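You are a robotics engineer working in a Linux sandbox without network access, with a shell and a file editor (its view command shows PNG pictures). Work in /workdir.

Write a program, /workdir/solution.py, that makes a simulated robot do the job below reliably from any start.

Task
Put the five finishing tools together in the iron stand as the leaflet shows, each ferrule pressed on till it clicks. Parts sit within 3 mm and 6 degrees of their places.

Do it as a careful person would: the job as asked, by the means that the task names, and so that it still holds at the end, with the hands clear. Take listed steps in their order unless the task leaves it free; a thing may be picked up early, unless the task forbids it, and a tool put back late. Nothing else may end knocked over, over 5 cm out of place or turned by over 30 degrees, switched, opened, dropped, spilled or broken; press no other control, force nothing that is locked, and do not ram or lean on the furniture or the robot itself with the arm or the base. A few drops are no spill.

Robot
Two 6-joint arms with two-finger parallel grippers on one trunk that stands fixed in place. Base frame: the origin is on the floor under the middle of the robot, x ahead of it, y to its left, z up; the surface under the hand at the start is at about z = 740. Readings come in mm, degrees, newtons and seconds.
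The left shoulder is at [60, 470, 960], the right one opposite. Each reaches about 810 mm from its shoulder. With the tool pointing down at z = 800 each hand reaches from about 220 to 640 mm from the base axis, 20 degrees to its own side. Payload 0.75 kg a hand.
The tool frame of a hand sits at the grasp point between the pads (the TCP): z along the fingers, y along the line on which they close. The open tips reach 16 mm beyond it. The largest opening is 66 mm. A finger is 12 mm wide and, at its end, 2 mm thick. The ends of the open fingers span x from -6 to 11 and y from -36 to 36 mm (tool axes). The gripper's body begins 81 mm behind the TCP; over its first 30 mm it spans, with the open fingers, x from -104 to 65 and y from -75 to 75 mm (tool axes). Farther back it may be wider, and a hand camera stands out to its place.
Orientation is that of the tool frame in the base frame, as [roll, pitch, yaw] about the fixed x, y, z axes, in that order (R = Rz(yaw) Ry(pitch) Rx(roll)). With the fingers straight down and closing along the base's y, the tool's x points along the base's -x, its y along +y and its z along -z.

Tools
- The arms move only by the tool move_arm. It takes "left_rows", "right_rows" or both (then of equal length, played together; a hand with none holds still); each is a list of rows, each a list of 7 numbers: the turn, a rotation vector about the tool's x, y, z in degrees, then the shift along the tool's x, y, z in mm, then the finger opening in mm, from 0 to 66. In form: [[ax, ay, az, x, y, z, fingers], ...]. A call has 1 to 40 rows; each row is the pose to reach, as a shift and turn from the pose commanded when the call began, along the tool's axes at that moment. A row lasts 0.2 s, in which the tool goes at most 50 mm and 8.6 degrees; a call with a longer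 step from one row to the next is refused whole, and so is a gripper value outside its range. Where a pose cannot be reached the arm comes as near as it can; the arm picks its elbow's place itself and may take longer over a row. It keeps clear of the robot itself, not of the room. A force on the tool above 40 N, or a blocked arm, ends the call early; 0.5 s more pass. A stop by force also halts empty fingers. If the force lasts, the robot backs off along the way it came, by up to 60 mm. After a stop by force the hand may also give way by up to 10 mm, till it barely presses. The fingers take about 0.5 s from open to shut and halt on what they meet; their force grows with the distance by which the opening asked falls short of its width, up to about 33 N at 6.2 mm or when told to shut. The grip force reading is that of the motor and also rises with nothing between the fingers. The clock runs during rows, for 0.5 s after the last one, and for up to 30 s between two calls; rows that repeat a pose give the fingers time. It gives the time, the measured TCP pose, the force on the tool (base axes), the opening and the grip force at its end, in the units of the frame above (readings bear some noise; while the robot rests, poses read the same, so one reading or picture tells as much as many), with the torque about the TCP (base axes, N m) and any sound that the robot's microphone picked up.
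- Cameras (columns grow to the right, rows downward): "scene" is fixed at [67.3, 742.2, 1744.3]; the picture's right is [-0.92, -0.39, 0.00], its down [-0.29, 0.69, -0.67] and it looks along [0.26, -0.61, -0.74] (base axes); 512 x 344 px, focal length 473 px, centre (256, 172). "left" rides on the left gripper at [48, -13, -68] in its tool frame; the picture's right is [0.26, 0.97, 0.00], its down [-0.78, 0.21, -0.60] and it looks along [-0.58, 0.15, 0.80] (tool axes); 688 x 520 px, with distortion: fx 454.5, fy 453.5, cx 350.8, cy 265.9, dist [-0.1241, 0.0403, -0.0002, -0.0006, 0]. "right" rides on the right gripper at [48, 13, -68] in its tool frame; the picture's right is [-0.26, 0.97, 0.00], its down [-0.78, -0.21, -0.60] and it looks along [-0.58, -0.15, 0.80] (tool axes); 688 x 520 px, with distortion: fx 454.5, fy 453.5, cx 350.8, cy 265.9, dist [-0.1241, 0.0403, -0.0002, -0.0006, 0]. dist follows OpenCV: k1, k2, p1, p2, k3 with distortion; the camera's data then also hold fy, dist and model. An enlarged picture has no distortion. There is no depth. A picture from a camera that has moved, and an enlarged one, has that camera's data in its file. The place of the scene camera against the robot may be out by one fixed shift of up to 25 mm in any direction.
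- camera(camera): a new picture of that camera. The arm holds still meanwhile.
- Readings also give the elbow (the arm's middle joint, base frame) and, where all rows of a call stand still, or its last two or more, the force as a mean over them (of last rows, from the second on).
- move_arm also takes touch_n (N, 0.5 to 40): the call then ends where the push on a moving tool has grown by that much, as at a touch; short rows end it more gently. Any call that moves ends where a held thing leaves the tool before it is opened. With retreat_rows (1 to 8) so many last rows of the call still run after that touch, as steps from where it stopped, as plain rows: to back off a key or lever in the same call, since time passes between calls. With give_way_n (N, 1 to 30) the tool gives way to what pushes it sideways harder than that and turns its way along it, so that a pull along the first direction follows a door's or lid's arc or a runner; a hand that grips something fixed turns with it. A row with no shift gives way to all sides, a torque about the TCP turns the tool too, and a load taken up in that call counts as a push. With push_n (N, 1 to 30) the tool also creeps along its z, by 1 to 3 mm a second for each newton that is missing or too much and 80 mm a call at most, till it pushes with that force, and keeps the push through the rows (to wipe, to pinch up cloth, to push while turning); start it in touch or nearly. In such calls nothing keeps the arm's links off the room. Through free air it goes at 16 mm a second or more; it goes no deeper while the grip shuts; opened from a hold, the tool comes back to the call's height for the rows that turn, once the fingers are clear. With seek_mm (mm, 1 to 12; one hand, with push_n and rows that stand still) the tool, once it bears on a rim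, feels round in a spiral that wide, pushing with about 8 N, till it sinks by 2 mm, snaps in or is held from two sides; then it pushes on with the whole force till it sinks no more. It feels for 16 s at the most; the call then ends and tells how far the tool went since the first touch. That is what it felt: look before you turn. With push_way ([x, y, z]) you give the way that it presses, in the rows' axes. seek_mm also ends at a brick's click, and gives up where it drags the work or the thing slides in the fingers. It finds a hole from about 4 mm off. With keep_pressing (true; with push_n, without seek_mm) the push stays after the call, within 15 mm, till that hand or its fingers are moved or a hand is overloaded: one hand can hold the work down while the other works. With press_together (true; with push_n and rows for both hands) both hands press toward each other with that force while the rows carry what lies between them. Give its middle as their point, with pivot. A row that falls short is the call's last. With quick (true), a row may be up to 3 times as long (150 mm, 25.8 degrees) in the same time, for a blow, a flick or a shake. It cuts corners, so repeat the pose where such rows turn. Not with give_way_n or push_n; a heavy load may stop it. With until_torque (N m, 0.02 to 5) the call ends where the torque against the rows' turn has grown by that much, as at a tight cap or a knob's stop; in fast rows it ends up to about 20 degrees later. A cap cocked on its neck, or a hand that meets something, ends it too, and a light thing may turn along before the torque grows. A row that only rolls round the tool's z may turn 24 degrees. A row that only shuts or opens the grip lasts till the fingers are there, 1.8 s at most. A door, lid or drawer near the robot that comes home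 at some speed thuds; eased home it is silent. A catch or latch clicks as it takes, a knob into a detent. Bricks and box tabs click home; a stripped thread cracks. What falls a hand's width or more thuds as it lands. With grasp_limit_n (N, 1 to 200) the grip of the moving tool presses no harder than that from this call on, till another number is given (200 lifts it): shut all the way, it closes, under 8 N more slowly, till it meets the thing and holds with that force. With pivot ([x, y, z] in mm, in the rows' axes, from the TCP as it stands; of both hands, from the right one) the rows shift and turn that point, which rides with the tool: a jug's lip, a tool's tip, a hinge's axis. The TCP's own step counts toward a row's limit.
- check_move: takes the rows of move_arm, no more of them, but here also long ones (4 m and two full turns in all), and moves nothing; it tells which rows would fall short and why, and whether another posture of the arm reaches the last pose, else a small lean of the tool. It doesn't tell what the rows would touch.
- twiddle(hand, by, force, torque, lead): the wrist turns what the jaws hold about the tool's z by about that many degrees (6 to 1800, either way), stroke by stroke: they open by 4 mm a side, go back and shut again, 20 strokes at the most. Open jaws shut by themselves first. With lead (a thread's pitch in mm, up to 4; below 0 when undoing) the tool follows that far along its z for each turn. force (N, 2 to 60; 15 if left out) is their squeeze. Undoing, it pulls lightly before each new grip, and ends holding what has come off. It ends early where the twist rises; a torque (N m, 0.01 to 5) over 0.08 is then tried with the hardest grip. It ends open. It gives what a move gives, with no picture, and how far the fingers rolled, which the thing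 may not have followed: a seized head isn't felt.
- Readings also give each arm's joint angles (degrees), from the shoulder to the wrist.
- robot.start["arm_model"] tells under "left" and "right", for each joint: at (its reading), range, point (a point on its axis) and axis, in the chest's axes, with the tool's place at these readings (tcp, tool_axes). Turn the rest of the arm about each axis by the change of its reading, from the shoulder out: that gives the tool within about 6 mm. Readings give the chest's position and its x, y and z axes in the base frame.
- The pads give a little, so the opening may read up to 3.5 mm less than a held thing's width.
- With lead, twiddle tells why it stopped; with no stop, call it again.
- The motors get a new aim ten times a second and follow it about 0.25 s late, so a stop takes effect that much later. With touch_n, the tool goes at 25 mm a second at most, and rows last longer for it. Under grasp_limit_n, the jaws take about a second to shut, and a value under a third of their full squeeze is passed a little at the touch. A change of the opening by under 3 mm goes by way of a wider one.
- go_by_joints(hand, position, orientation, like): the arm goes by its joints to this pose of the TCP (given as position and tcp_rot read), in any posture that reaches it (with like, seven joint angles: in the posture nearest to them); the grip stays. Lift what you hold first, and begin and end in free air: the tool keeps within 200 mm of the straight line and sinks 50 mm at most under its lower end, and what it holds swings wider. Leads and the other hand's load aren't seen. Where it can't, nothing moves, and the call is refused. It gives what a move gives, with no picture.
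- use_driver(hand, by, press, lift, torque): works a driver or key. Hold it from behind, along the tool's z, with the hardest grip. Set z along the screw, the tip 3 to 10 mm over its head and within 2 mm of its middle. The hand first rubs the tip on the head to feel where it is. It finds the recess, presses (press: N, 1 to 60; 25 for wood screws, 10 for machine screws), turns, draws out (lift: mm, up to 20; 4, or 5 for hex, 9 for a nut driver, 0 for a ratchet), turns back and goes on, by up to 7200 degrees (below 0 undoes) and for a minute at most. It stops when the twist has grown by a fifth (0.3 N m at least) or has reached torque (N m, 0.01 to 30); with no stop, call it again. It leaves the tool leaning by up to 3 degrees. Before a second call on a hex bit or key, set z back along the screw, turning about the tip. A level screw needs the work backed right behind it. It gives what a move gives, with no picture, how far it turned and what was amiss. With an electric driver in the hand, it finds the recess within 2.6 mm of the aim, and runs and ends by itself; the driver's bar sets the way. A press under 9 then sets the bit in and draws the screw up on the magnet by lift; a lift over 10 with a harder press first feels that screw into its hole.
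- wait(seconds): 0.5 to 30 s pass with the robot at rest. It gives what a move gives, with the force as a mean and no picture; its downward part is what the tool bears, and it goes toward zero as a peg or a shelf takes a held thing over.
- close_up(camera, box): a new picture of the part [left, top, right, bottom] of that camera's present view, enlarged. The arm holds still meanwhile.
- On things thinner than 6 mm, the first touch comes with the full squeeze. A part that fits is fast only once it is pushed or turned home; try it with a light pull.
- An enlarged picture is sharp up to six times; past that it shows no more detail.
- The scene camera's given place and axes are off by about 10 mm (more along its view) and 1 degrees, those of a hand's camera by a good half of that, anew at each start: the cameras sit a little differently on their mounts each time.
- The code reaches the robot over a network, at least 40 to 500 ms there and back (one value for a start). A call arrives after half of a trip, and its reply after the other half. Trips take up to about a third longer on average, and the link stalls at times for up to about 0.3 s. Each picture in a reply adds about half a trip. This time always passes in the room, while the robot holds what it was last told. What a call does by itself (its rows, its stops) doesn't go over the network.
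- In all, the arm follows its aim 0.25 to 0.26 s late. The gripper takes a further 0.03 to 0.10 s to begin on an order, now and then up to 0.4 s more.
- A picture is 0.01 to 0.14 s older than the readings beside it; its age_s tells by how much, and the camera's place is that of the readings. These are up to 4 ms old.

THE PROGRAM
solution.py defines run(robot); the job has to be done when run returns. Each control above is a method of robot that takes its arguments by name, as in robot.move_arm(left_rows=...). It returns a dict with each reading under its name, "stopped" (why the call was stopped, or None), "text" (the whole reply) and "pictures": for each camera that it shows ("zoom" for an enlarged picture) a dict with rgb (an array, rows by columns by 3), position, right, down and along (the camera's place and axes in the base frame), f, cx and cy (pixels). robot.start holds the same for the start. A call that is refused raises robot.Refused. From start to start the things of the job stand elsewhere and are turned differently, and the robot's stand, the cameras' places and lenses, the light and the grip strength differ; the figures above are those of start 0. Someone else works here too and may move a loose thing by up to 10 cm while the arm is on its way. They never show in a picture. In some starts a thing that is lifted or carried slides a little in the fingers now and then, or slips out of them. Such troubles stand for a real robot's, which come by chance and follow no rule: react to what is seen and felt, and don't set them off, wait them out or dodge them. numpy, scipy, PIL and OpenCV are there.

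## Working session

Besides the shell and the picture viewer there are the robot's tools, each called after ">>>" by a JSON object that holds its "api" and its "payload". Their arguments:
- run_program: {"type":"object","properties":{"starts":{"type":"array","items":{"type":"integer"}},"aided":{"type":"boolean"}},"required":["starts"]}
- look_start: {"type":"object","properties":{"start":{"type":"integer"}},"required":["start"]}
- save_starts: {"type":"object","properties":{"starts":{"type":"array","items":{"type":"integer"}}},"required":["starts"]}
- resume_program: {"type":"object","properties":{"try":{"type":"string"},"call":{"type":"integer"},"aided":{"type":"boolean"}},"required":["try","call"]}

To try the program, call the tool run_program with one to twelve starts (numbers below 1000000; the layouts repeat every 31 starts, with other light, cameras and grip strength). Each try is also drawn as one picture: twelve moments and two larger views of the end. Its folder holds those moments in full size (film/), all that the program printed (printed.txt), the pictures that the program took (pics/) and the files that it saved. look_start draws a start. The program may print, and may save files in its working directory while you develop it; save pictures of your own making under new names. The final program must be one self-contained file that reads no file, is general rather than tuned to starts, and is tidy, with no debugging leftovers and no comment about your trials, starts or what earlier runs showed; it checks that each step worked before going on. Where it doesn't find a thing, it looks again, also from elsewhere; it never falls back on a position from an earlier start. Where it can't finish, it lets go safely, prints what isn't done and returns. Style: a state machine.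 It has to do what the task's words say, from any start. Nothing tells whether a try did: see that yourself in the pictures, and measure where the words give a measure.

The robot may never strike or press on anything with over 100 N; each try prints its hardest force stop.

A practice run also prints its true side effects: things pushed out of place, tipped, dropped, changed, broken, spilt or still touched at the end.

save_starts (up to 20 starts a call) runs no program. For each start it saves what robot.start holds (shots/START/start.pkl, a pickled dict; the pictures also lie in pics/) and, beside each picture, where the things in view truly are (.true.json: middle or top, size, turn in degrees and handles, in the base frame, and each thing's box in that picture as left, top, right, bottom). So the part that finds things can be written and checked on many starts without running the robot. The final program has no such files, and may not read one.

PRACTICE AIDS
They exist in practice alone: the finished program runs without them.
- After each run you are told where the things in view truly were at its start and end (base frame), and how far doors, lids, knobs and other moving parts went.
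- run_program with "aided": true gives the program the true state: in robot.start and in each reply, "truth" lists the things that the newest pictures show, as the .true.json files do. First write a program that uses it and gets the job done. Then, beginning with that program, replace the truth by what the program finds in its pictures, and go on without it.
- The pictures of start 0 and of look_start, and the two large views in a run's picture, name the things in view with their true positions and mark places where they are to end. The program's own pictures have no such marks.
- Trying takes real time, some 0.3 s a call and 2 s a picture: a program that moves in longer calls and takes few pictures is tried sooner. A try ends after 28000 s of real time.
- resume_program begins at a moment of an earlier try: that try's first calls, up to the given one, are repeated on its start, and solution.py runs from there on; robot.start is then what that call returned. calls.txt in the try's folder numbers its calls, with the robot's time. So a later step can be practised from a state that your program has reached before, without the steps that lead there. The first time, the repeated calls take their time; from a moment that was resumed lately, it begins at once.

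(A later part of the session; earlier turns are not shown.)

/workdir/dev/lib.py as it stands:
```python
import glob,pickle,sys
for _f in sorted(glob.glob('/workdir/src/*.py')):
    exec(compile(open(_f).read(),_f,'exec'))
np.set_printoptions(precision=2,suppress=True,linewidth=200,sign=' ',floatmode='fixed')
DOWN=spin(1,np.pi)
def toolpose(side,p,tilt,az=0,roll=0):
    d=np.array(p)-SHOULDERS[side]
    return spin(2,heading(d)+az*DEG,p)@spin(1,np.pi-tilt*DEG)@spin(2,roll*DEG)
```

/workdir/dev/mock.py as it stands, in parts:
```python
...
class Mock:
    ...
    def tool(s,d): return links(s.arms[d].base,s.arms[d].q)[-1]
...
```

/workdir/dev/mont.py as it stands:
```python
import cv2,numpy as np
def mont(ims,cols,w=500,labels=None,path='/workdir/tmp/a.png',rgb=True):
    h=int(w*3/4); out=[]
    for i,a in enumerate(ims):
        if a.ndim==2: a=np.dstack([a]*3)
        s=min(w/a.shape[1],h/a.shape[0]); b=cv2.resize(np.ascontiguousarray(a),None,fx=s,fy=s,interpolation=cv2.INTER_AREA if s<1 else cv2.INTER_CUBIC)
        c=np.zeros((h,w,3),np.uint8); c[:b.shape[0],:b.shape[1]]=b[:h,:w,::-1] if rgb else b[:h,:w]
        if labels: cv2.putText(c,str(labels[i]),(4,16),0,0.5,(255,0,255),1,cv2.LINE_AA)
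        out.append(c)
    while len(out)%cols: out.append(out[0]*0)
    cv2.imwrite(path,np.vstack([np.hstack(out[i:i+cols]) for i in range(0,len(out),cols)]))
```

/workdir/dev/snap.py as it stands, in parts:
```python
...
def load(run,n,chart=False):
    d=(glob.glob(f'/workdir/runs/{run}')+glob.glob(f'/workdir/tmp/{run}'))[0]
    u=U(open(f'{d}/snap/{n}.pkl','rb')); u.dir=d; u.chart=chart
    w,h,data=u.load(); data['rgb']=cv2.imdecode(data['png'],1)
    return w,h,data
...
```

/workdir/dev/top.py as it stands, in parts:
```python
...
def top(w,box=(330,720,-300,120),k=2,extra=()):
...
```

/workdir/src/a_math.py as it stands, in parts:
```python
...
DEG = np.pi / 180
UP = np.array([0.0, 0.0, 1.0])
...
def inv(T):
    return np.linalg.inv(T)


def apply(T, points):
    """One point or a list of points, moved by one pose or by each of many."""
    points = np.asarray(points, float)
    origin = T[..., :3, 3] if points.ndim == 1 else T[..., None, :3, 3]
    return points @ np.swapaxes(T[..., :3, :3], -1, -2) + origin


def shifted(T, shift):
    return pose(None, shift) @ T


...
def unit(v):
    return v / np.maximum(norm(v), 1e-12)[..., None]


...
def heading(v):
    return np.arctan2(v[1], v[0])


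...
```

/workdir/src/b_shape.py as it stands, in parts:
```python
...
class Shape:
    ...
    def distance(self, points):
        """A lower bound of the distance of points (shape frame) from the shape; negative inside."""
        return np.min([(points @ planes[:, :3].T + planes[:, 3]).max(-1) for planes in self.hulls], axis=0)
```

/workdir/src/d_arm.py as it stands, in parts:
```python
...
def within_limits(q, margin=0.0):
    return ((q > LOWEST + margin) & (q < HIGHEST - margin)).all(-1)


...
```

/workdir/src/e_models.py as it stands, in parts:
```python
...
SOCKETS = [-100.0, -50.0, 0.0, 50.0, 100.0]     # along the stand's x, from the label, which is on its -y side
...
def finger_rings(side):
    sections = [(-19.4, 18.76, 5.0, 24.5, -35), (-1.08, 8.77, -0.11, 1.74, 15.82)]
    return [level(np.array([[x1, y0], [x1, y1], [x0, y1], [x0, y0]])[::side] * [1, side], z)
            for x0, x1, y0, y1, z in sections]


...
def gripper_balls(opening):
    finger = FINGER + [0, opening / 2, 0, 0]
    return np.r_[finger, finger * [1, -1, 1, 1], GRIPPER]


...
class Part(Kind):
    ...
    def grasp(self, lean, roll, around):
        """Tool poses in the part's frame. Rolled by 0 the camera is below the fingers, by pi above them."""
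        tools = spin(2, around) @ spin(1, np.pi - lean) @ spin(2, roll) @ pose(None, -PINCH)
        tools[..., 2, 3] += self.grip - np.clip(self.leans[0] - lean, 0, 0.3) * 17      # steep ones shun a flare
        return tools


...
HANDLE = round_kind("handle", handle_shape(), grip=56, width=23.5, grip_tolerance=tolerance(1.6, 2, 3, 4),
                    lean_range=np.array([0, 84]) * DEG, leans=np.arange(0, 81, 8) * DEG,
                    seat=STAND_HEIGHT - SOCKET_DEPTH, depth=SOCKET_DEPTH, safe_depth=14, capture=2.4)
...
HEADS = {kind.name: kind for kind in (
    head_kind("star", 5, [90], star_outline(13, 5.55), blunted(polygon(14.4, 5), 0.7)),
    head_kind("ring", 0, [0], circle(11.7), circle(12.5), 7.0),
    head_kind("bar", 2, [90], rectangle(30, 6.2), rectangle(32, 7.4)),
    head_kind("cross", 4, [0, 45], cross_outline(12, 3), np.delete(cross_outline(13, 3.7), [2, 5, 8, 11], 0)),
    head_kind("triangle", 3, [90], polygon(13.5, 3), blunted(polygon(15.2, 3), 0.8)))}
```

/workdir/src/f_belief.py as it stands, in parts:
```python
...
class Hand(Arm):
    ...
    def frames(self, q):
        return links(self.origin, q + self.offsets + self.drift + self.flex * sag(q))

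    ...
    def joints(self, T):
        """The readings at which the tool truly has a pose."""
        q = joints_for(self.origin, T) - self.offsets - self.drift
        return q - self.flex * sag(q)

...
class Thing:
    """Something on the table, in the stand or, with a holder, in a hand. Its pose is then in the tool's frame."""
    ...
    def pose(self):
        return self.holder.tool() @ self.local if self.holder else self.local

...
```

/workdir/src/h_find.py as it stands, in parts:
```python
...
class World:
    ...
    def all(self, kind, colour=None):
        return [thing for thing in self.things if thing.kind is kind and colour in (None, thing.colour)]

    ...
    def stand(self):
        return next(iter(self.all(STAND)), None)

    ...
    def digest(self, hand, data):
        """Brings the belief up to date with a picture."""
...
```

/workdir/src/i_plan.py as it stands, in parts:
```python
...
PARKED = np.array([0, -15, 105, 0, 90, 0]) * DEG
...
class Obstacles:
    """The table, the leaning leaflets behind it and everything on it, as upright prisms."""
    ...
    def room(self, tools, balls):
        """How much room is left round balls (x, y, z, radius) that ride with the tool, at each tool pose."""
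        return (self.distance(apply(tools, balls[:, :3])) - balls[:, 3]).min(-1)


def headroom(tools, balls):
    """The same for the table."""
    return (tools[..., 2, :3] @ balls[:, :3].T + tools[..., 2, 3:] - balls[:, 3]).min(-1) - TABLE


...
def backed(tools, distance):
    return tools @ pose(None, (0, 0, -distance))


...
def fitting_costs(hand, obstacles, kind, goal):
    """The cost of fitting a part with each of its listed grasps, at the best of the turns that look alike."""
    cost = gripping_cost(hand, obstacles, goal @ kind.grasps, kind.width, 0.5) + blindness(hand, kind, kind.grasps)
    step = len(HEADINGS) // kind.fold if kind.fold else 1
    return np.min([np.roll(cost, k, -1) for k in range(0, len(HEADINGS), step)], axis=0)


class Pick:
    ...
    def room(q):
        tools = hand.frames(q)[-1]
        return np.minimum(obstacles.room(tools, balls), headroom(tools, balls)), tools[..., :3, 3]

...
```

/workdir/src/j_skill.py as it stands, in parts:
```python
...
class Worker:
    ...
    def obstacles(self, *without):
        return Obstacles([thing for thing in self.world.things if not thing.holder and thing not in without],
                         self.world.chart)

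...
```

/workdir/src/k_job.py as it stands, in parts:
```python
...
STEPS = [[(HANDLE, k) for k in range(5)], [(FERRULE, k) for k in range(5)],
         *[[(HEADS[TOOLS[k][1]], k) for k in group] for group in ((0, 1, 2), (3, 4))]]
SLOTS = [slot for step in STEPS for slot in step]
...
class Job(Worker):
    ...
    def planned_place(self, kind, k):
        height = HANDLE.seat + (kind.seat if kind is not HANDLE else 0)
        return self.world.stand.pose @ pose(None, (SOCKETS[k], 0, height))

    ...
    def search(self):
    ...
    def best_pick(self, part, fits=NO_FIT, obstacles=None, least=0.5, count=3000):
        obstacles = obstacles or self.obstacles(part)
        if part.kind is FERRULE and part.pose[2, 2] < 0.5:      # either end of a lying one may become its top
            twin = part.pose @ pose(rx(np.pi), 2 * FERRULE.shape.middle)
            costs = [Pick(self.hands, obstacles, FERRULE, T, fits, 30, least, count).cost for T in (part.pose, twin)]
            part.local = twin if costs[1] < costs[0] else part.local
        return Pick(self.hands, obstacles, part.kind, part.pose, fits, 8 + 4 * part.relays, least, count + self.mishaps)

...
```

View /workdir/tmp/a.png

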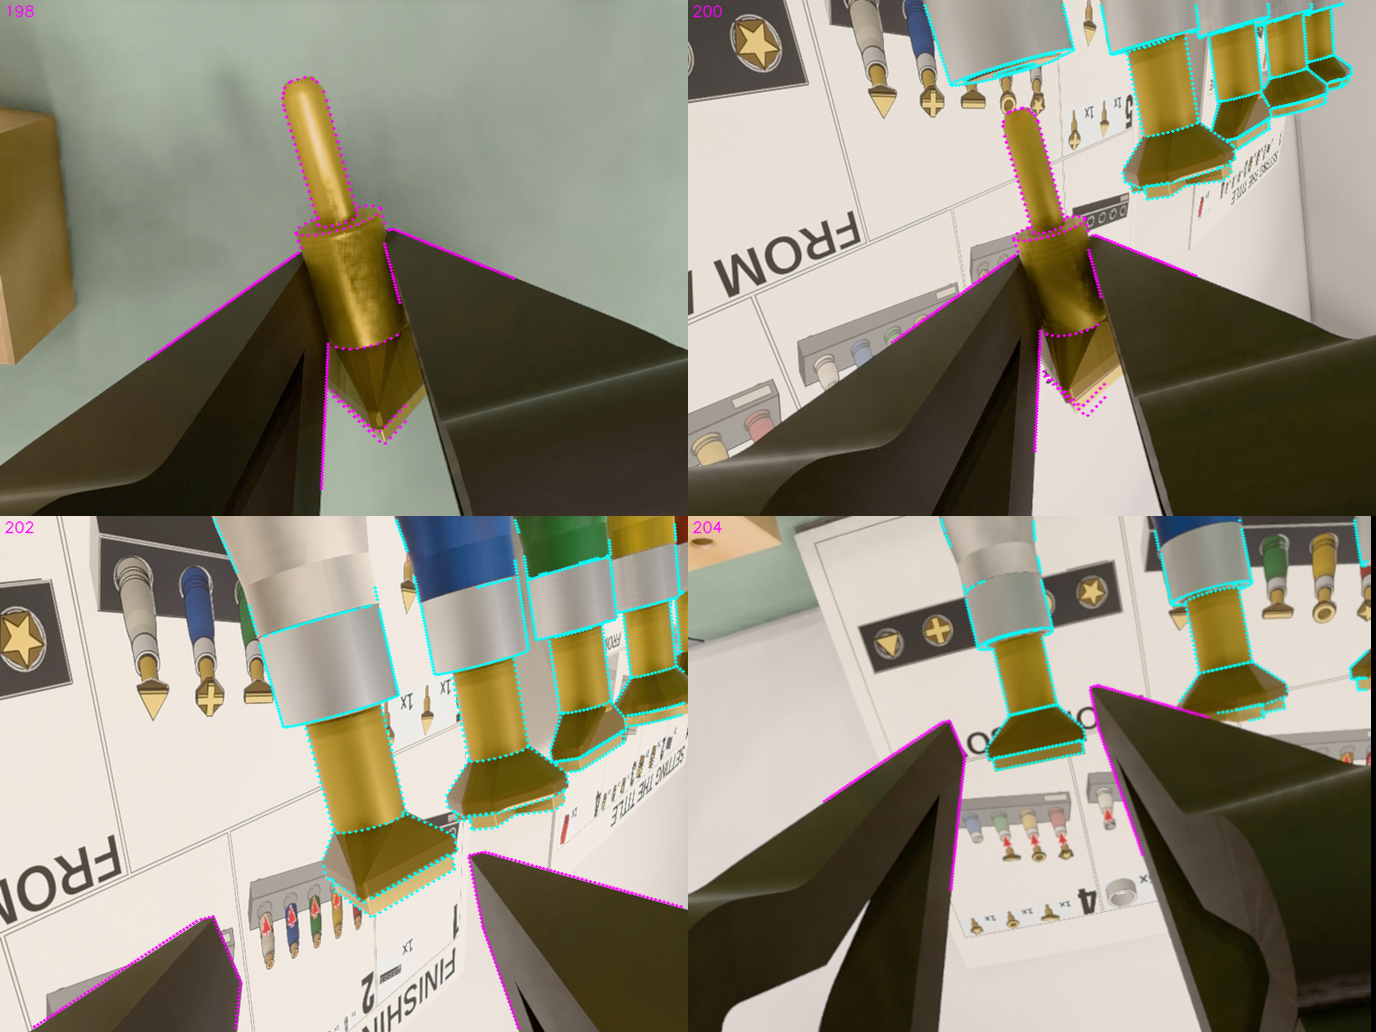

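```bash
cd /workdir; cat src/b_shape.py | sed -n 1,87p; tail -32 runs/024_start35/log.txt | grep -E "tria" | cut -c1-150; cat > /tmp/t.py <<'EOF'
import sys; sys.path.insert(0,'dev')
from snap import *
for n in (204,209):
    w,h,d=load('024_start35',n); t=w.all(HEADS['triangle'])[0]; g=inv(t.pose)@h.tool()
    print('lean',np.arccos(-g[2,2])/DEG,g[2,0]>0,'around',heading(g[:2,2])/DEG,h.width)
def own(kind,grasps,width):
    base,tip=finger_rings(1); P=[]
    for z in np.arange(15.8,-14,-2):
        a,b,c,d=tip+(base-tip)*(15.82-z)/50.82; P.append(np.linspace(a,d,7))
    P=np.concatenate(P)+[0,width/2+.11,0]; P=np.r_[P,P*[1,-1,1]]
    X=apply(grasps.reshape(-1,4,4),P); return kind.shape.distance(X.reshape(-1,3)).reshape(len(X),-1).min(1).reshape(grasps.shape[:-2])
for k in HEADS.values():
    c=own(k,k.grasps,13); print(k.name); print(c.min(-1).T); 
k=HEADS['triangle']; print(own(k,k.grasps,13)[0,0,:20])
EOF
OMP_NUM_THREADS=1 python /tmp/t.py
```

```text
# ---------------------------------------------------------------------------------------------------------------------
# Shapes: the edges that a camera sees, and convex hulls that hide things and bump into things
# ---------------------------------------------------------------------------------------------------------------------

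def circle(radius, count=32):
    a = np.arange(count) * 2 * np.pi / count
    return radius * np.c_[np.cos(a), np.sin(a)]


def rectangle(length, width):
    return np.array([[1, -1], [1, 1], [-1, 1], [-1, -1]]) * [length / 2, width / 2]


def level(outline, z):
    return np.c_[outline, np.full(len(outline), float(z))]


def hull_planes(points):
    planes = ConvexHull(points).equations
    return planes[np.unique(np.round(planes, 4), axis=0, return_index=True)[1]]


class Shape:
    def __init__(self):
        self.edges = np.zeros((0, 13))      # start, end, the normals of the two faces, 1 for a crease that shows
        self.hulls = []                     # each as its planes
        self.pieces = []                    # the same hulls, as their corners
        self.corners = np.zeros((0, 3))

    def add_edges(self, start, end, face1, face2, crease):
        rows = np.c_[start, end, face1, face2, np.broadcast_to(crease, len(start))]
        for row in rows[norm(end - start) > 1e-6]:
            cuts = np.linspace(row[:3], row[3:6], int(norm(row[3:6] - row[:3]) / 12) + 2)
            self.edges = np.r_[self.edges, np.c_[cuts[:-1], cuts[1:], np.tile(row[6:], (len(cuts) - 1, 1))]]

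    def loft(self, rings, creases=()):
        """A skin through level rings of equally many points, with two flat ends."""
        rings = np.array(rings)
        ahead = np.roll(rings, -1, 1)
        faces = unit(np.cross(ahead[1:] - rings[:-1], rings[1:] - ahead[:-1]))
        ends = [np.tile(UP * c, (rings.shape[1], 1)) for c in (-1, 1)]
        bands = [ends[0], *faces, ends[1]]
        for i, ring in enumerate(rings):
            self.add_edges(ring, ahead[i], bands[i], bands[i + 1], i in creases)
        for i, face in enumerate(faces):
            self.add_edges(rings[i], rings[i + 1], face, np.roll(face, 1, 0), False)
        return self

    def turned(self, profile, creases=()):
        return self.loft([level(circle(r), z) for r, z in profile], creases)

    def rim(self, radius, z, centre=(0, 0), facing=1, wall=1e-3):
        """The rim of a hole in a level face; with a wall, it also shows from within the hole."""
        ring = level(circle(radius) + centre, z)
        face = np.tile(UP * facing, (len(ring), 1))
        self.add_edges(ring, np.roll(ring, -1, 0), face, face * (1 - wall) - level(circle(wall), 0), True)
        return self

    def solid(self, *rings):
        points = np.concatenate(rings)
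        self.hulls.append(hull_planes(points))
        self.pieces.append(points)
        self.corners = np.r_[self.corners, points]
        self.middle = (self.corners.min(0) + self.corners.max(0)) / 2
        self.radius = norm(self.corners - self.middle).max()
        return self

    def turned_solid(self, profile):
        return self.solid(*[level(circle(r, 16), z) for r, z in profile])

    def hides(self, eye, points, grow):
        """Which of the points (shape frame) lie behind or inside the shape, grown by so many mm."""
        hidden = np.zeros(len(points), bool)
        rays = points - eye
        nearest = eye + rays * np.clip(rays @ (self.middle - eye) / (rays ** 2).sum(1), 0, 1)[:, None]
        near = np.flatnonzero(norm(nearest - self.middle) < self.radius + abs(grow))
        for planes in self.hulls if len(near) else ():
            rate = rays[near] @ planes[:, :3].T
            cross = (grow - planes[:, :3] @ eye - planes[:, 3]) / np.where(abs(rate) < 1e-9, 1e-9, rate)
            enter = np.where(rate < 0, cross, 0).max(1)
            leave = np.where(rate >= 0, cross, 1).min(1)
            hidden[near] |= (enter < leave) & (enter < 1) & (leave > 0)
        return hidden

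    def distance(self, points):
        """A lower bound of the distance of points (shape frame) from the shape; negative inside."""
        return np.min([(points @ planes[:, :3].T + planes[:, 3]).max(-1) for planes in self.hulls], axis=0)
[995 t1390 c216]  pic225 wide l stan:0.75/0.1 tria^:0.63/2.6 bar^:0.59/0.2 star^:0.79/0.4 cros^:0.76/0.1 ring^:0.68/0.1 ferr^:0.91/0.8 ferr^:0.94/0.1 
[1001 t1400 c223]  pic229 wide l stan:0.79/0.3 gree^:0.70/0.0 blue^:0.68/0.2 whit^:0.68/0.3 yell^:0.75/0.1 red^:0.69/0.0 tria^:0.62/0.4 bar^:0.73/0.1 
[1002 t1400 c224]  pic230 zoom l stan:0.77/0.7 whit^:0.52/0.4 tria^:0.64/0.1 bar^:0.58/0.0 cros^:0.76/0.1 ferr^:0.93/0.0 ferr^:0.94/0.0 ferr^:0.86/0.1
[1004 t1405 c225]  pic231 wide l stan:0.86/0.2 blue^:0.75/0.1 whit^:0.71/0.6 yell^:0.64/0.1 tria^:0.77/0.1 cros^:0.70/0.1 ferr^:0.73/0.0 ferr^:0.86/0.
[1005 t1405 c227]  pic232 zoom l stan:0.86/0.1 tria^:0.76/0.1 cros^:0.77/0.1 ferr^:0.87/0.0 ferr^:0.86/0.1
[1005 t1405 c227]   fault the white tool's triangle turned [ 1.0  0.6 -0.5] tilt 0.3 yaw 11.2
[1006 t1412 c227]   fault the white tool's triangle turned [ 1.0  0.6 -0.5] tilt 0.3 yaw 11.2
lean 63.23453834099732 False around -155.6868290164321 31.7
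lean 62.64458935638492 False around -156.68199642139038 31.6
star
[[-2.16 -0.49  0.21  0.24  0.31]
 [ 0.05  0.16  0.20  0.24  0.31]]
ring
[[-1.11  0.15  0.21  0.24  0.31]
 [ 0.05  0.16  0.20  0.24  0.31]]
bar
[[-2.34 -1.74  0.17  0.24  0.31]
 [-0.92  0.16  0.20  0.24  0.31]]
cross
[[-1.84 -0.19  0.21  0.24  0.31]
 [ 0.05  0.16  0.20  0.24  0.31]]
triangle
[[-1.72 -0.63  0.21  0.24  0.31]
 [-0.07  0.16  0.20  0.24  0.31]]
[-0.04  0.04  0.12  0.07  0.12  0.07  0.10  0.09  0.09  0.06 -0.04 -0.16 -1.12 -1.61 -1.72 -1.35 -1.72 -1.61 -1.12 -0.16]
```

```bash
cd /workdir; cat > dev/replay.py <<'EOF'
import sys,re,time; sys.path.insert(0,'/workdir/dev')
from snap import *
def job(run,n=None):
    if n is None:
        for l in open(f'/workdir/runs/{run}/log.txt'):
            m=re.search(r' pic(\d+)',l)
            if m: n=int(m[1])
            if ' PICK' in l: break
    w,h,d=load(run,n,True); w.digest(h,d)
    j=Job.__new__(Job); j.world=w; j.hands=w.hands; j.hand=h; j.hint=None; j.fitted={}; j.mends=dict.fromkeys(SLOTS,0); j.shots=[]; j.reachable=set()
    j.part=j.pick=j.source=j.slot=j.turn=None; j.mishaps=j.searches=j.reviews=j.stand_doubts=0
    for t in w.things:
        if t.fitted:
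            k=int(np.argmin([abs(apply(inv(w.stand.pose),t.pose[:3,3])[0]-x) for x in SOCKETS])); j.fitted[(t.kind,k)]=t
    return j
def gd(g): return f'lean {np.arccos(-g[2,2])/DEG:.0f}{"f" if g[2,0]>0 else ""} cant {np.arcsin(g[2,1])/DEG:.0f}'
EOF
cat > /tmp/t.py <<'EOF'
import sys; sys.path.insert(0,'dev')
from replay import *
for run,name in (('024_start33','bar'),('024_start49','triangle'),('024_start50','triangle'),('024_start58','bar')):
    j=job(run); p=j.world.all(HEADS[name])[0]; print(run,p.middle,p.certain,p.pose[:3,2])
    tools = [Thing(kind, j.planned_place(kind, k)) for kind, k in STEPS[0] + STEPS[2]]
    stays = [t for t in j.world.things if t.kind is not HANDLE and t is not p]
    for tag,o in (('now',j.obstacles(p)),('later',Obstacles(stays+tools,j.world.chart))):
      for least,count in ((.5,3000),(.5,10000),(-2,15000),(-5,15000),(-9,40000)):
        t0=time.time(); k=j.best_pick(p,obstacles=o,least=least,count=count)
        print('  ',tag,least,count,f'{k.cost:.1f}',k.hand and (k.hand.side,gd(k.grasp),(p.pose@k.grasp)[:3,2],k.hand.joints(p.pose@k.grasp)/DEG),f'{time.time()-t0:.2f}s')
EOF
OMP_NUM_THREADS=1 python /tmp/t.py; grep -n -B6 -A3 -m1 "there is no way" runs/024_start58/log.txt | cut -c1-200
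```

```text
024_start33 [ 574.71 -123.20  745.52] True [-0.99  0.11 -0.02]
   now 0.5 3000 inf None 0.08s
   now 0.5 10000 inf None 0.28s
   now -2 15000 inf None 0.43s
   now -5 15000 inf None 0.40s
   now -9 40000 inf None 1.08s
   later 0.5 3000 inf None 0.09s
   later 0.5 10000 inf None 0.28s
   later -2 15000 inf None 0.37s
   later -5 15000 inf None 0.43s
   later -9 40000 inf None 1.24s
024_start49 [560.18 -42.47 749.34] True [-0.03  1.00  0.07]
   now 0.5 3000 inf None 0.06s
   now 0.5 10000 inf None 0.17s
   now -2 15000 inf None 0.27s
   now -5 15000 inf None 0.26s
   now -9 40000 408.0 ('right', 'lean 114f cant 9', array([ 0.03,  0.47, -0.88]), array([  33.45,   68.56,   37.36,   25.07,   58.43,  101.11])) 0.78s
   later 0.5 3000 inf None 0.05s
   later 0.5 10000 inf None 0.15s
   later -2 15000 inf None 0.27s
   later -5 15000 inf None 0.25s
   later -9 40000 1621.7 ('right', 'lean 123 cant 0', array([-0.01,  0.60, -0.80]), array([ 31.34,  68.26,  40.59,  37.14,  56.35, -77.31])) 0.76s
024_start50 [616.22 -45.79 749.74] True [-0.21  0.98  0.05]
   now 0.5 3000 inf None 0.02s
   now 0.5 10000 inf None 0.07s
   now -2 15000 inf None 0.10s
   now -5 15000 inf None 0.12s
   now -9 40000 inf None 0.37s
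   later 0.5 3000 inf None 0.03s
   later 0.5 10000 inf None 0.06s
   later -2 15000 inf None 0.11s
   later -5 15000 inf None 0.10s
   later -9 40000 inf None 0.29s
024_start58 [ 649.56 -183.81  746.20] True [ 0.27 -0.96  0.00]
   now 0.5 3000 11.2 ('right', 'lean 90f cant 0', array([ 0.33,  0.09, -0.94]), array([ 27.60,  66.10,  39.87,  -8.02,  57.71, -74.89])) 0.08s
   now 0.5 10000 11.2 ('right', 'lean 90f cant 0', array([ 0.36,  0.10, -0.93]), array([ 27.69,  64.05,  44.56,  -8.69,  53.16, -74.21])) 0.24s
   now -2 15000 11.1 ('right', 'lean 90f cant 0', array([ 0.33,  0.10, -0.94]), array([ 27.46,  65.11,  42.07,  -7.58,  55.62, -75.21])) 0.36s
   now -5 15000 11.1 ('right', 'lean 90f cant 0', array([ 0.33,  0.10, -0.94]), array([ 27.46,  65.11,  42.07,  -7.58,  55.62, -75.21])) 0.36s
   now -9 40000 11.0 ('right', 'lean 90f cant 0', array([ 0.34,  0.10, -0.93]), array([ 27.59,  64.72,  42.99,  -8.15,  54.73, -74.70])) 1.11s
   later 0.5 3000 11.2 ('right', 'lean 90f cant 0', array([ 0.33,  0.09, -0.94]), array([ 27.60,  66.10,  39.87,  -8.02,  57.71, -74.89])) 0.09s
   later 0.5 10000 11.2 ('right', 'lean 90f cant 0', array([ 0.36,  0.10, -0.93]), array([ 27.69,  64.05,  44.56,  -8.69,  53.16, -74.21])) 0.24s
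   later -2 15000 11.1 ('right', 'lean 90f cant 0', array([ 0.33,  0.10, -0.94]), array([ 27.46,  65.11,  42.07,  -7.58,  55.62, -75.21])) 0.39s
   later -5 15000 11.1 ('right', 'lean 90f cant 0', array([ 0.33,  0.10, -0.94]), array([ 27.46,  65.11,  42.07,  -7.58,  55.62, -75.21])) 0.41s
   later -9 40000 11.0 ('right', 'lean 90f cant 0', array([ 0.34,  0.10, -0.93]), array([ 27.59,  64.72,  42.99,  -8.15,  54.73, -74.70])) 1.15s
454-[618 t861 c113] CHECK 
455-[619 t861 c113]  pic130 wide l stan:0.78/0.1 red^:0.61/0.1 star^:0.62/0.3 ring^:0.88/0.2 ferr^:0.87/0.1 ferr^:0.81/0.2
456-[620 t861 c114]  pic131 zoom l stan:0.89/0.0 red^:0.70/1.7 gree^:0.98/0.1 star^:0.64/0.1 ring^:0.86/0.1 ferr^:0.88/0.0 ferr^:0.86/0.0
457-[620 t861 c114]   fault the red tool's star None [ 0.2  0.5 -0.0] tilt 0.3 yaw -0.1
458-[620 t861 c114] CHOOSE 
459-[620 t861 c114] PICK bar[ 649.6 -183.3  746.1] right cost 11.0 lean 87f cant 0 slot
460:[621 t867 c115] MISHAP travel there is no way
461-[621 t867 c115] RECOVER 
462-[625 t873 c115]  pic132 wide r bar:0.76/0.0
463-[625 t873 c115] CHOOSE 
```

```bash
cd /workdir; cat > /tmp/t.py <<'EOF'
import sys; sys.path.insert(0,'dev')
from replay import *
from top import top
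ims=[]
for run,name in (('024_start33','bar'),('024_start49','triangle'),('024_start50','triangle')):
    j=job(run); p=j.world.all(HEADS[name])[0]; o=j.obstacles(p); kind=p.kind; T=p.pose
    rng=np.random.default_rng(0); N=200000; print(run,T[:3,3],apply(T,29*UP))
    for hand in j.hands:
        lean=rng.uniform(20,160,N)*DEG; roll=rng.integers(0,2,N)*np.pi+rng.uniform(-.7,.7,N)*(rng.random(N)<.5); ar=rng.uniform(0,2*np.pi,N)
        G=kind.grasp(lean,roll,ar); X=T@G; q=hand.joints(X); B=gripper_balls(19)
        ok=within_limits(q,2*DEG)&(X[:,2,2]<-.2); X,G,q=X[ok],G[ok],q[ok]
        ok=headroom(X,gripper_balls(12))>-1.3; X,G,q=X[ok],G[ok],q[ok]
        if not len(X): continue
        D=o.distance(apply(X,B[:,:3]))-B[:,3]; r=D.min(1)
        for i in np.argsort(-r)[:3]: print(' ',hand.side,f'{r[i]:.1f}',gd(G[i]),X[i,:3,2],q[i]/DEG,'ball',B[D[i].argmin()],apply(X[i],B[D[i].argmin(),:3]))
    c=p.middle; ims.append(top(j.world,(c[0]-90,c[0]+90,c[1]-120,c[1]+120),4))
mont(ims,3,600)
EOF
OMP_NUM_THREADS=1 python /tmp/t.py
```

```text
024_start33 [ 600.23 -125.99  746.07] [ 571.41 -122.84  745.45]
  right -10.8 lean 63f cant -19 [ 0.45 -0.26 -0.85] [ 43.01  65.76  43.61 -32.70  67.89  82.10] ball [  3.84 -11.25  15.80   0.01] [ 568.11 -133.86  743.21]
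  right -10.9 lean 72 cant -33 [ 0.31 -0.22 -0.92] [  40.81   68.72   35.10  -22.26   75.15 -161.91] ball [-5.70 16.98  3.00  0.65] [ 568.32 -139.63  758.76]
  right -11.6 lean 69f cant 37 [ 0.37 -0.14 -0.92] [ 40.32  63.69  45.34 -22.79  64.38  17.16] ball [ 11.29 -16.98   3.00   0.65] [ 570.62 -139.41  758.08]
024_start49 [560.93 -67.85 744.18] [560.06 -38.93 746.12]
  left -21.5 lean 47f cant 26 [ 0.33 -0.63 -0.71] [-41.16  68.98  42.83 -34.91  28.12  40.63] ball [ 13.85 -22.80 -10.00   1.30] [529.32 -34.07 754.82]
  left -22.4 lean 60f cant 33 [ 0.45 -0.44 -0.78] [-45.50  69.00  39.80  -1.21  31.09   8.65] ball [ 13.85 -22.80 -10.00   1.30] [527.70 -35.89 753.92]
  left -23.0 lean 46f cant 26 [ 0.35 -0.64 -0.68] [-41.26  67.88  46.30 -39.78  24.15  47.11] ball [ 13.85 -22.80 -10.00   1.30] [529.08 -33.93 753.28]
  right -3.2 lean 115 cant 33 [ 0.06  0.48 -0.88] [ 34.02  67.54  39.08  25.10  55.73 -32.45] ball [ 15.42  26.39 -18.00   1.70] [529.75 -48.49 773.53]
  right -3.4 lean 112 cant 32 [ 0.07  0.43 -0.90] [ 34.91  68.58  36.04  20.94  58.00 -31.02] ball [ 15.42  26.39 -18.00   1.70] [529.34 -47.92 773.27]
  right -4.6 lean 122 cant 31 [ 0.06  0.59 -0.81] [ 32.12  65.16  46.79  36.37  49.94 -43.09] ball [ 15.42  26.39 -18.00   1.70] [529.81 -52.11 772.06]
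024_start50 [621.58 -70.67 744.89] [615.45 -42.37 746.47]
  right -3.4 lean 111 cant -31 [ 0.39  0.50 -0.77] [  35.73   68.17   42.65   21.87   31.36 -121.83] ball [-19.40  14.50 -35.00   2.55] [571.58 -60.02 774.20]
  right -4.3 lean 109 cant -34 [ 0.42  0.47 -0.78] [  36.50   67.93   42.87   17.08   30.80 -120.32] ball [-19.40  14.50 -35.00   2.55] [570.84 -59.55 773.29]
  right -5.5 lean 113f cant 33 [ 0.41  0.52 -0.75] [ 34.70  67.98  44.05  26.52  29.17  49.36] ball [  9.00 -65.00 -89.00  16.00] [ 542.56 -132.63  779.55]
```

View /workdir/tmp/a.png

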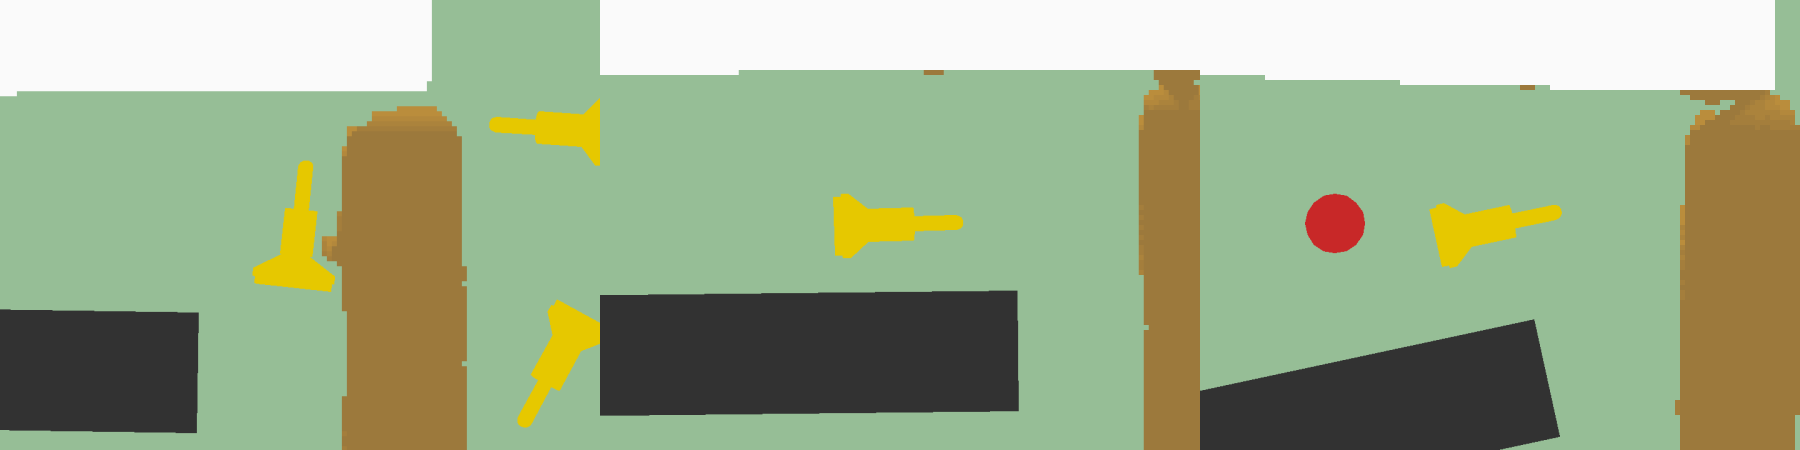

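```bash
cd /workdir; cat > /tmp/t.py <<'EOF'
import sys; sys.path.insert(0,'dev')
from replay import *
j=job('024_start58',132); p=j.world.all(HEADS['bar'])[0]; k=j.best_pick(p,j.fitting_costs((p.kind,2),j.obstacles())); h=k.hand; o=j.obstacles()
T=p.pose@k.grasp; print(gd(k.grasp),h.q/DEG)
for op in (19,31):
  B=gripper_balls(op)
  for d in (0,20,55):
    X=backed(T,d); D=o.distance(apply(X,B[:,:3]))-B[:,3]; print(op,d,h.joints(X)/DEG,D.min(),B[D.argmin()])
q=h.joints(backed(T,55))
for up,back in [(30, 0), (60, 0), (95, 0), (95, 50), (135, 0), (135, 60), (190, 60), (190, 140)]:
    X=h.tool(q); X=shifted(X,up*UP+back*unit((h.base-X)[:3,3]*[1,1,0])); v=h.joints(X); print(up,back,v/DEG,within_limits(v) and o.room(h.frames(np.linspace(PARKED,v,20))[-1],B))
print(o.room(h.frames(np.linspace(PARKED,q,20))[-1],B))
EOF
OMP_NUM_THREADS=1 python /tmp/t.py; awk -F'[][ ]' '$2>=40 && $2<=115' runs/024_start48/log.txt | cut -c1-170
```

```text
lean 87f cant 0 [ -0.61 -14.90  93.46   0.31 100.86  -0.37]
19 0 [ 26.85  62.16  48.89  -5.28  48.89 -76.88] 0.6 [ 10.31 -10.18   8.00   0.40]
19 20 [ 26.91  58.10  53.39  -5.33  48.46 -76.77] 6.219999999999999 [ 56.00  14.00 -82.00  19.00]
19 55 [ 27.02  51.66  59.66  -5.39  48.64 -76.64] 1.370000000000001 [ 56.00  14.00 -82.00  19.00]
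31 0 [ 26.85  62.16  48.89  -5.28  48.89 -76.88] 5.6566665077209475 [  8.77  15.39  15.80   0.01]
31 20 [ 26.91  58.10  53.39  -5.33  48.46 -76.77] 6.219999999999999 [ 56.00  14.00 -82.00  19.00]
31 55 [ 27.02  51.66  59.66  -5.39  48.64 -76.64] 1.370000000000001 [ 56.00  14.00 -82.00  19.00]
30 0 [ 27.01  49.14  58.51  -5.24  52.31 -76.86] [225.26 201.37 178.33 155.42 133.23 111.28  90.97  69.88  48.35  29.11  16.95  13.04  11.31   0.78 -11.15 -17.94 -17.94 -16.03 -15.12   1.37]
60 0 [ 27.00  47.04  56.56  -5.11  56.36 -77.07] [225.26 202.22 179.79 157.72 135.65 114.44  94.06  73.76  52.96  35.90  23.74  20.80  17.50   0.78  -9.79 -14.06 -10.18 -17.97 -16.09   1.37]
95 0 [ 26.99  45.23  53.15  -4.98  61.58 -77.31] [225.26 202.95 180.64 159.30 138.69 117.47  98.49  78.97  58.17  41.93  30.53  27.41  24.07   2.52  -7.08 -13.87  -3.39 -17.97 -16.09   1.37]
95 50 [ 27.07  33.74  73.92  -5.28  52.31 -76.78] [225.26 204.52 185.25 166.09 148.38 130.08 113.34  96.79  78.91  68.48  58.84  55.75  49.25  27.33   6.78  -7.08 -15.03   0.49  -5.42 -13.18]
135 0 [ 26.98  44.18  47.40  -4.85  68.37 -77.59] [225.26 202.95 182.21 160.87 140.99 120.62 101.58  82.85  62.84  47.75  37.32  34.20  28.91   7.73  -4.77 -12.12  -3.39 -10.27 -16.09   1.37]
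135 60 [ 27.08  29.49  73.31  -5.13  57.18 -77.02] [225.26 205.98 187.55 169.85 152.99 136.26 121.35 105.10  89.76  80.30  72.79  68.91  59.59  40.34  22.68   9.39  -0.50  -1.09  11.80  -1.16]
190 60 [ 27.06  27.78  65.52  -4.91  66.68 -77.44] [ 225.26  206.83  189.12  172.27  156.14  140.14  125.95  110.55   97.70   89.03   81.52   78.61   67.47   48.83   34.15   21.01   12.02    7.64   21.59   11.45]
190 140 [ 27.23  11.61  90.19  -5.17  58.21 -76.89] [ 225.26  209.86  195.91  182.09  169.60  157.36  146.93  136.26  131.05  126.68  123.41  121.10  114.94  101.66   93.06   83.79   74.44   66.50   62.04   60.43]
[225.26 200.64 176.76 153.11 130.92 108.25  86.30  65.27  42.32  22.13   9.39   5.67   7.23  -2.27 -15.03 -17.94 -16.97 -16.03 -15.12   1.37]
[40 t80 c19]  pic23 wide r stan:0.88/0.4 tria:0.64/0.3 star:0.78/0.5 ferr:0.71/0.2 ferr:0.66/0.2 ferr:0.75/0.6
[40 t80 c21] FIND_STAND 
[40 t80 c21] CHOOSE 
[40 t80 c25] PICK red handle[662.2 413.6 785.0] left cost 0.6 lean 54f cant 0 slot
[43 t96 c26]  pic24 wide l whit:0.59/0.1 blue:0.92/0.0 gree:0.82/0.0 red:0.80/0.0 ferr:0.84/0.0 ferr:0.89/0.0
[46 t101 c27]  pic25 wide l blue:0.90/0.0 red:0.78/0.0 ferr:0.82/0.0 ferr:0.84/0.0
[67 t125 c29]   steer 11.0 10 [ -4.9 -16.9 -15.2   0.4   1.5  -0.8]
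[71 t130 c29] MISHAP grip the fingers missed the part
[71 t130 c29] RECOVER 
[75 t136 c29]  pic26 wide l whit:0.85/0.0 blue:0.93/0.0 gree:0.87/0.0 red:0.81/0.0 ferr:0.85/0.0 ferr:0.88/0.0
[75 t136 c30] CHOOSE 
[75 t136 c30] PICK red handle[662.3 413.6 785.0] left cost 0.6 lean 52f cant 0 slot
[77 t140 c31]  pic27 wide l whit:0.61/0.0 blue:0.88/0.0 red:0.80/0.0 ferr:0.85/0.0 ferr:0.89/0.0
[79 t144 c32]  pic28 wide l blue:0.88/0.0 red:0.78/0.0 ferr:0.85/0.0 ferr:0.89/0.0
[100 t167 c33]   steer 9.0 10 [ -5.8 -13.2 -15.7   0.5   1.7  -0.7]
[104 t173 c33] MISHAP grip the fingers missed the part
[104 t173 c33] RECOVER 
[108 t179 c33]  pic29 wide l whit:0.74/0.0 blue:0.92/0.0 red:x1 ferr:0.87/0.0 ferr:0.89/0.0
[108 t179 c34] CHOOSE 
[108 t179 c35] PICK red handle[662.3 413.7 785.0] left cost 0.6 lean 53f cant 0 slot
[110 t183 c35]   forget red handle [662.3 413.7 785.0]
[110 t183 c35]  pic30 wide l whit:0.77/0.0 blue:0.94/0.0 ferr:0.85/0.0 ferr:0.88/0.0 red:x2
[111 t183 c36]  pic31 zoom l ferr:0.93/0.0
[111 t183 c36] MISHAP grip the part is not to be seen
[111 t183 c36] RECOVER 
[115 t190 c36]  pic32 wide l whit:0.80/0.0 blue:0.88/0.0 gree:0.89/0.0 ferr:0.80/0.0 ferr:0.82/0.0
[115 t190 c38] CHOOSE 
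[115 t190 c38] SEARCH ["the red tool's handle"]
```

```bash
cd /workdir; sed -n '1,30p' runs/024_start48/nudges.txt | cut -c1-200; OMP_NUM_THREADS=1 python dev/snap.py 024_start48 24 25 26 29; cp tmp/a.png tmp/b.png; cat > /tmp/t.py <<'EOF'
import sys; sys.path.insert(0,'dev')
from replay import *
from top import top
j=job('024_start48',25); p=j.world.all(HANDLE,'red')[0]; h=j.hand; print(h.q/DEG,h.tool())
j2=job('024_start58',132)
mont([top(j.world,(450,840,100,620),2),top(j2.world,(450,840,-480,40),2)],2,700)
EOF
OMP_NUM_THREADS=1 python /tmp/t.py
```

```text
45 l 1 13.957 57.787 58.191 -59.918 70.612 -69.406 -0.13 0.0 0.0 0.634 0.274 0.0 -0.296 -0.002 0.004 0.503 -0.014 -0.005 0.08 -0.251 0.14 -0.745 -0.239 0.154
48 l 1 13.094 58.58 57.473 -60.016 69.381 -69.516 -0.682 0.631 0.0 0.0 0.0 0.0 0.004 0.094 -0.088 -0.0 0.217 0.0 0.633 -0.671 0.158 -0.925 -0.137 0.293
49 l 1 13.099 58.674 57.385 -60.016 69.598 -69.516 -0.681 0.59 0.0 0.0 -0.151 0.0 0.007 0.039 0.011 -0.187 -0.116 0.307 0.805 -0.808 0.16 -0.972 -0.129 0.37
50 l 1 13.105 58.713 57.395 -60.204 69.482 -69.209 -0.652 0.601 0.0 0.0 0.0 -0.082 0.032 0.131 -0.016 -0.005 0.222 0.01 0.977 -0.926 0.156 -0.973 -0.073 0.393
51 l 1 13.138 58.845 57.379 -60.209 69.704 -69.199 -0.963 0.0 0.0 1.391 -0.614 -0.56 -0.159 -0.104 0.046 1.034 -0.399 -0.189 1.0 -0.952 0.168 -1.0 -0.019 0.485
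53 l 1 12.712 59.24 55.895 -60.294 68.178 -69.503 -1.375 1.446 0.0 0.353 0.794 -0.283 -0.003 0.57 -0.381 -0.003 1.127 -0.206 1.0 -1.0 -0.266 -1.0 0.011 0.748
54 l 1 12.709 59.809 55.514 -60.296 69.305 -69.708 -1.338 1.119 0.0 0.31 0.0 -0.201 -0.002 0.047 -0.059 -0.009 0.17 -0.001 1.0 -1.0 -0.281 -1.0 0.054 0.798
55 l 1 12.707 59.857 55.455 -60.306 69.476 -69.71 -1.32 1.12 0.0 0.273 -0.091 -0.191 0.02 0.106 -0.241 0.004 0.051 0.001 1.0 -1.0 -0.341 -1.0 0.089 0.846
56 l 1 12.727 59.963 55.214 -60.302 69.526 -69.709 -1.35 1.113 0.0 0.409 0.0 -0.249 -0.002 0.005 -0.012 -0.004 -0.013 -0.001 1.0 -1.0 -0.344 -1.0 0.086 0.908
58 l 1 12.471 59.523 56.201 -60.703 67.876 -69.717 -1.492 1.434 0.0 0.0 0.33 0.0 0.065 0.106 -0.171 0.013 0.634 -0.192 1.0 -1.0 -0.393 -0.997 0.145 0.952
59 l 1 12.536 59.629 56.031 -60.69 68.51 -69.909 -1.599 1.345 0.0 0.279 -0.228 0.0 -0.009 0.096 -0.123 -0.291 -0.23 0.209 1.0 -1.0 -0.424 -1.0 0.144 1.0
60 l 1 12.527 59.725 55.908 -60.981 68.28 -69.701 -1.618 1.272 0.0 0.732 0.0 -0.145 -0.001 0.087 -0.285 0.312 0.229 -0.098 1.0 -1.0 -0.495 -1.0 0.202 1.0
61 l 1 12.527 59.812 55.623 -60.669 68.51 -69.798 -1.615 1.311 0.0 0.56 0.0 -0.168 -0.003 0.007 -0.044 0.066 0.044 -0.011 1.0 -1.0 -0.506 -1.0 0.213 1.0
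62 l 1 12.524 59.819 55.58 -60.603 68.554 -69.809 -1.609 1.327 0.0 0.501 0.0 -0.169 -0.003 0.076 -0.119 -0.091 0.018 0.02 1.0 -1.0 -0.536 -1.0 0.217 1.0
63 l 1 12.521 59.894 55.46 -60.694 68.571 -69.789 -1.632 1.274 0.0 0.752 0.0 -0.23 0.001 0.015 -0.048 0.01 0.027 -0.006 1.0 -1.0 -0.548 -1.0 0.224 1.0
64 l 1 12.521 59.909 55.413 -60.685 68.598 -69.795 -1.636 1.276 0.0 0.779 0.0 -0.242 -0.009 0.002 -0.004 0.001 0.007 -0.001 1.0 -1.0 -0.549 -1.0 0.226 1.0
65 l 1 12.513 59.912 55.408 -60.683 68.606 -69.796 -1.626 1.278 0.0 0.77 0.0 -0.239 0.0 0.0 0.0 0.0 0.0 0.0 1.0 -1.0 -0.549 -1.0 0.226 1.0
66 l 1 12.513 59.912 55.408 -60.683 68.606 -69.796 -1.626 1.278 0.0 0.77 0.0 -0.239 -0.011 0.004 -0.007 -0.009 -0.022 -0.001 1.0 -1.0 -0.551 -1.0 0.22 1.0
67 l 1 12.501 59.915 55.401 -60.692 68.584 -69.798 -1.529 1.382 0.0 0.427 0.215 -0.137 0.043 0.089 -0.211 0.19 0.484 -0.12 1.0 -1.0 -0.604 -1.0 0.288 1.0
68 l 0 12.544 60.005 55.19 -60.502 69.068 -69.918 0.0 0.0 0.0 0.0 0.0 0.0 0.047 -0.127 0.11 -0.099 0.242 -0.29 1.0 -1.0 -0.604 -1.0 0.288 1.0
70 l 0 12.521 59.681 55.708 -60.698 68.894 -70.218 0.0 0.0 0.0 0.0 0.0 0.0 -0.001 -0.085 0.295 -0.089 -0.191 0.006 1.0 -1.0 -0.604 -1.0 0.288 1.0
81 l 1 12.346 58.225 57.623 -58.582 68.916 -71.099 -0.58 0.0 0.0 1.35 -0.557 -0.249 -0.136 -0.102 -0.02 1.394 -0.328 -0.003 0.357 -0.535 0.183 -0.989 -0.028 0.298
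82 l 1 12.211 58.124 57.603 -57.188 68.588 -71.102 0.0 0.679 0.0 -1.776 0.389 0.36 0.142 0.201 -0.005 -1.717 0.299 0.289 0.392 -0.655 0.182 -0.974 -0.051 0.281
83 l 1 12.353 58.325 57.598 -58.905 68.887 -70.813 -0.525 0.0 0.0 1.401 -0.429 -0.289 -0.154 -0.03 -0.029 1.202 -0.321 0.004 0.485 -0.662 0.174 -1.0 -0.024 0.354
84 l 1 12.199 58.295 57.569 -57.703 68.566 -70.809 -0.426 0.0 0.0 0.432 -0.166 -0.366 -0.048 -0.05 0.028 0.113 -0.207 -0.095 0.579 -0.675 0.182 -1.0 -0.034 0.422
86 l 1 12.018 58.956 55.714 -58.672 67.974 -71.194 -0.961 1.471 0.0 0.0 0.74 0.0 -0.013 0.367 -0.018 -0.238 0.6 0.373 1.0 -1.0 -0.268 -1.0 0.012 0.464
87 l 1 12.006 59.323 55.696 -58.91 68.574 -70.821 -1.018 1.046 0.0 0.504 0.0 -0.233 0.044 0.048 0.036 0.038 0.17 0.028 1.0 -1.0 -0.259 -1.0 0.055 0.529
88 l 1 12.05 59.371 55.732 -58.872 68.744 -70.793 -0.958 1.112 0.0 0.0 0.0 -0.096 0.008 0.02 -0.034 -0.002 0.058 -0.001 1.0 -1.0 -0.268 -1.0 0.069 0.553
89 l 1 12.058 59.391 55.697 -58.874 68.802 -70.794 -0.957 1.112 0.0 0.0 0.0 -0.099 -0.013 0.057 -0.083 -0.394 -0.028 0.087 1.0 -1.0 -0.289 -1.0 0.062 0.599
91 l 1 11.912 59.255 56.198 -59.383 67.863 -70.604 -1.279 1.259 0.0 0.276 -0.173 -0.141 -0.057 -0.041 -0.007 -0.213 -0.275 0.0 1.0 -1.0 -0.315 -1.0 0.248 0.923
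[ 13.66  57.79  58.20 -59.42  70.60 -69.41] [[  0.19  -0.95   0.26 650.06]
 [ -0.56  -0.32  -0.77 450.89]
 [  0.81  -0.00  -0.59 821.22]
 [  0.00   0.00   0.00   1.00]]
```

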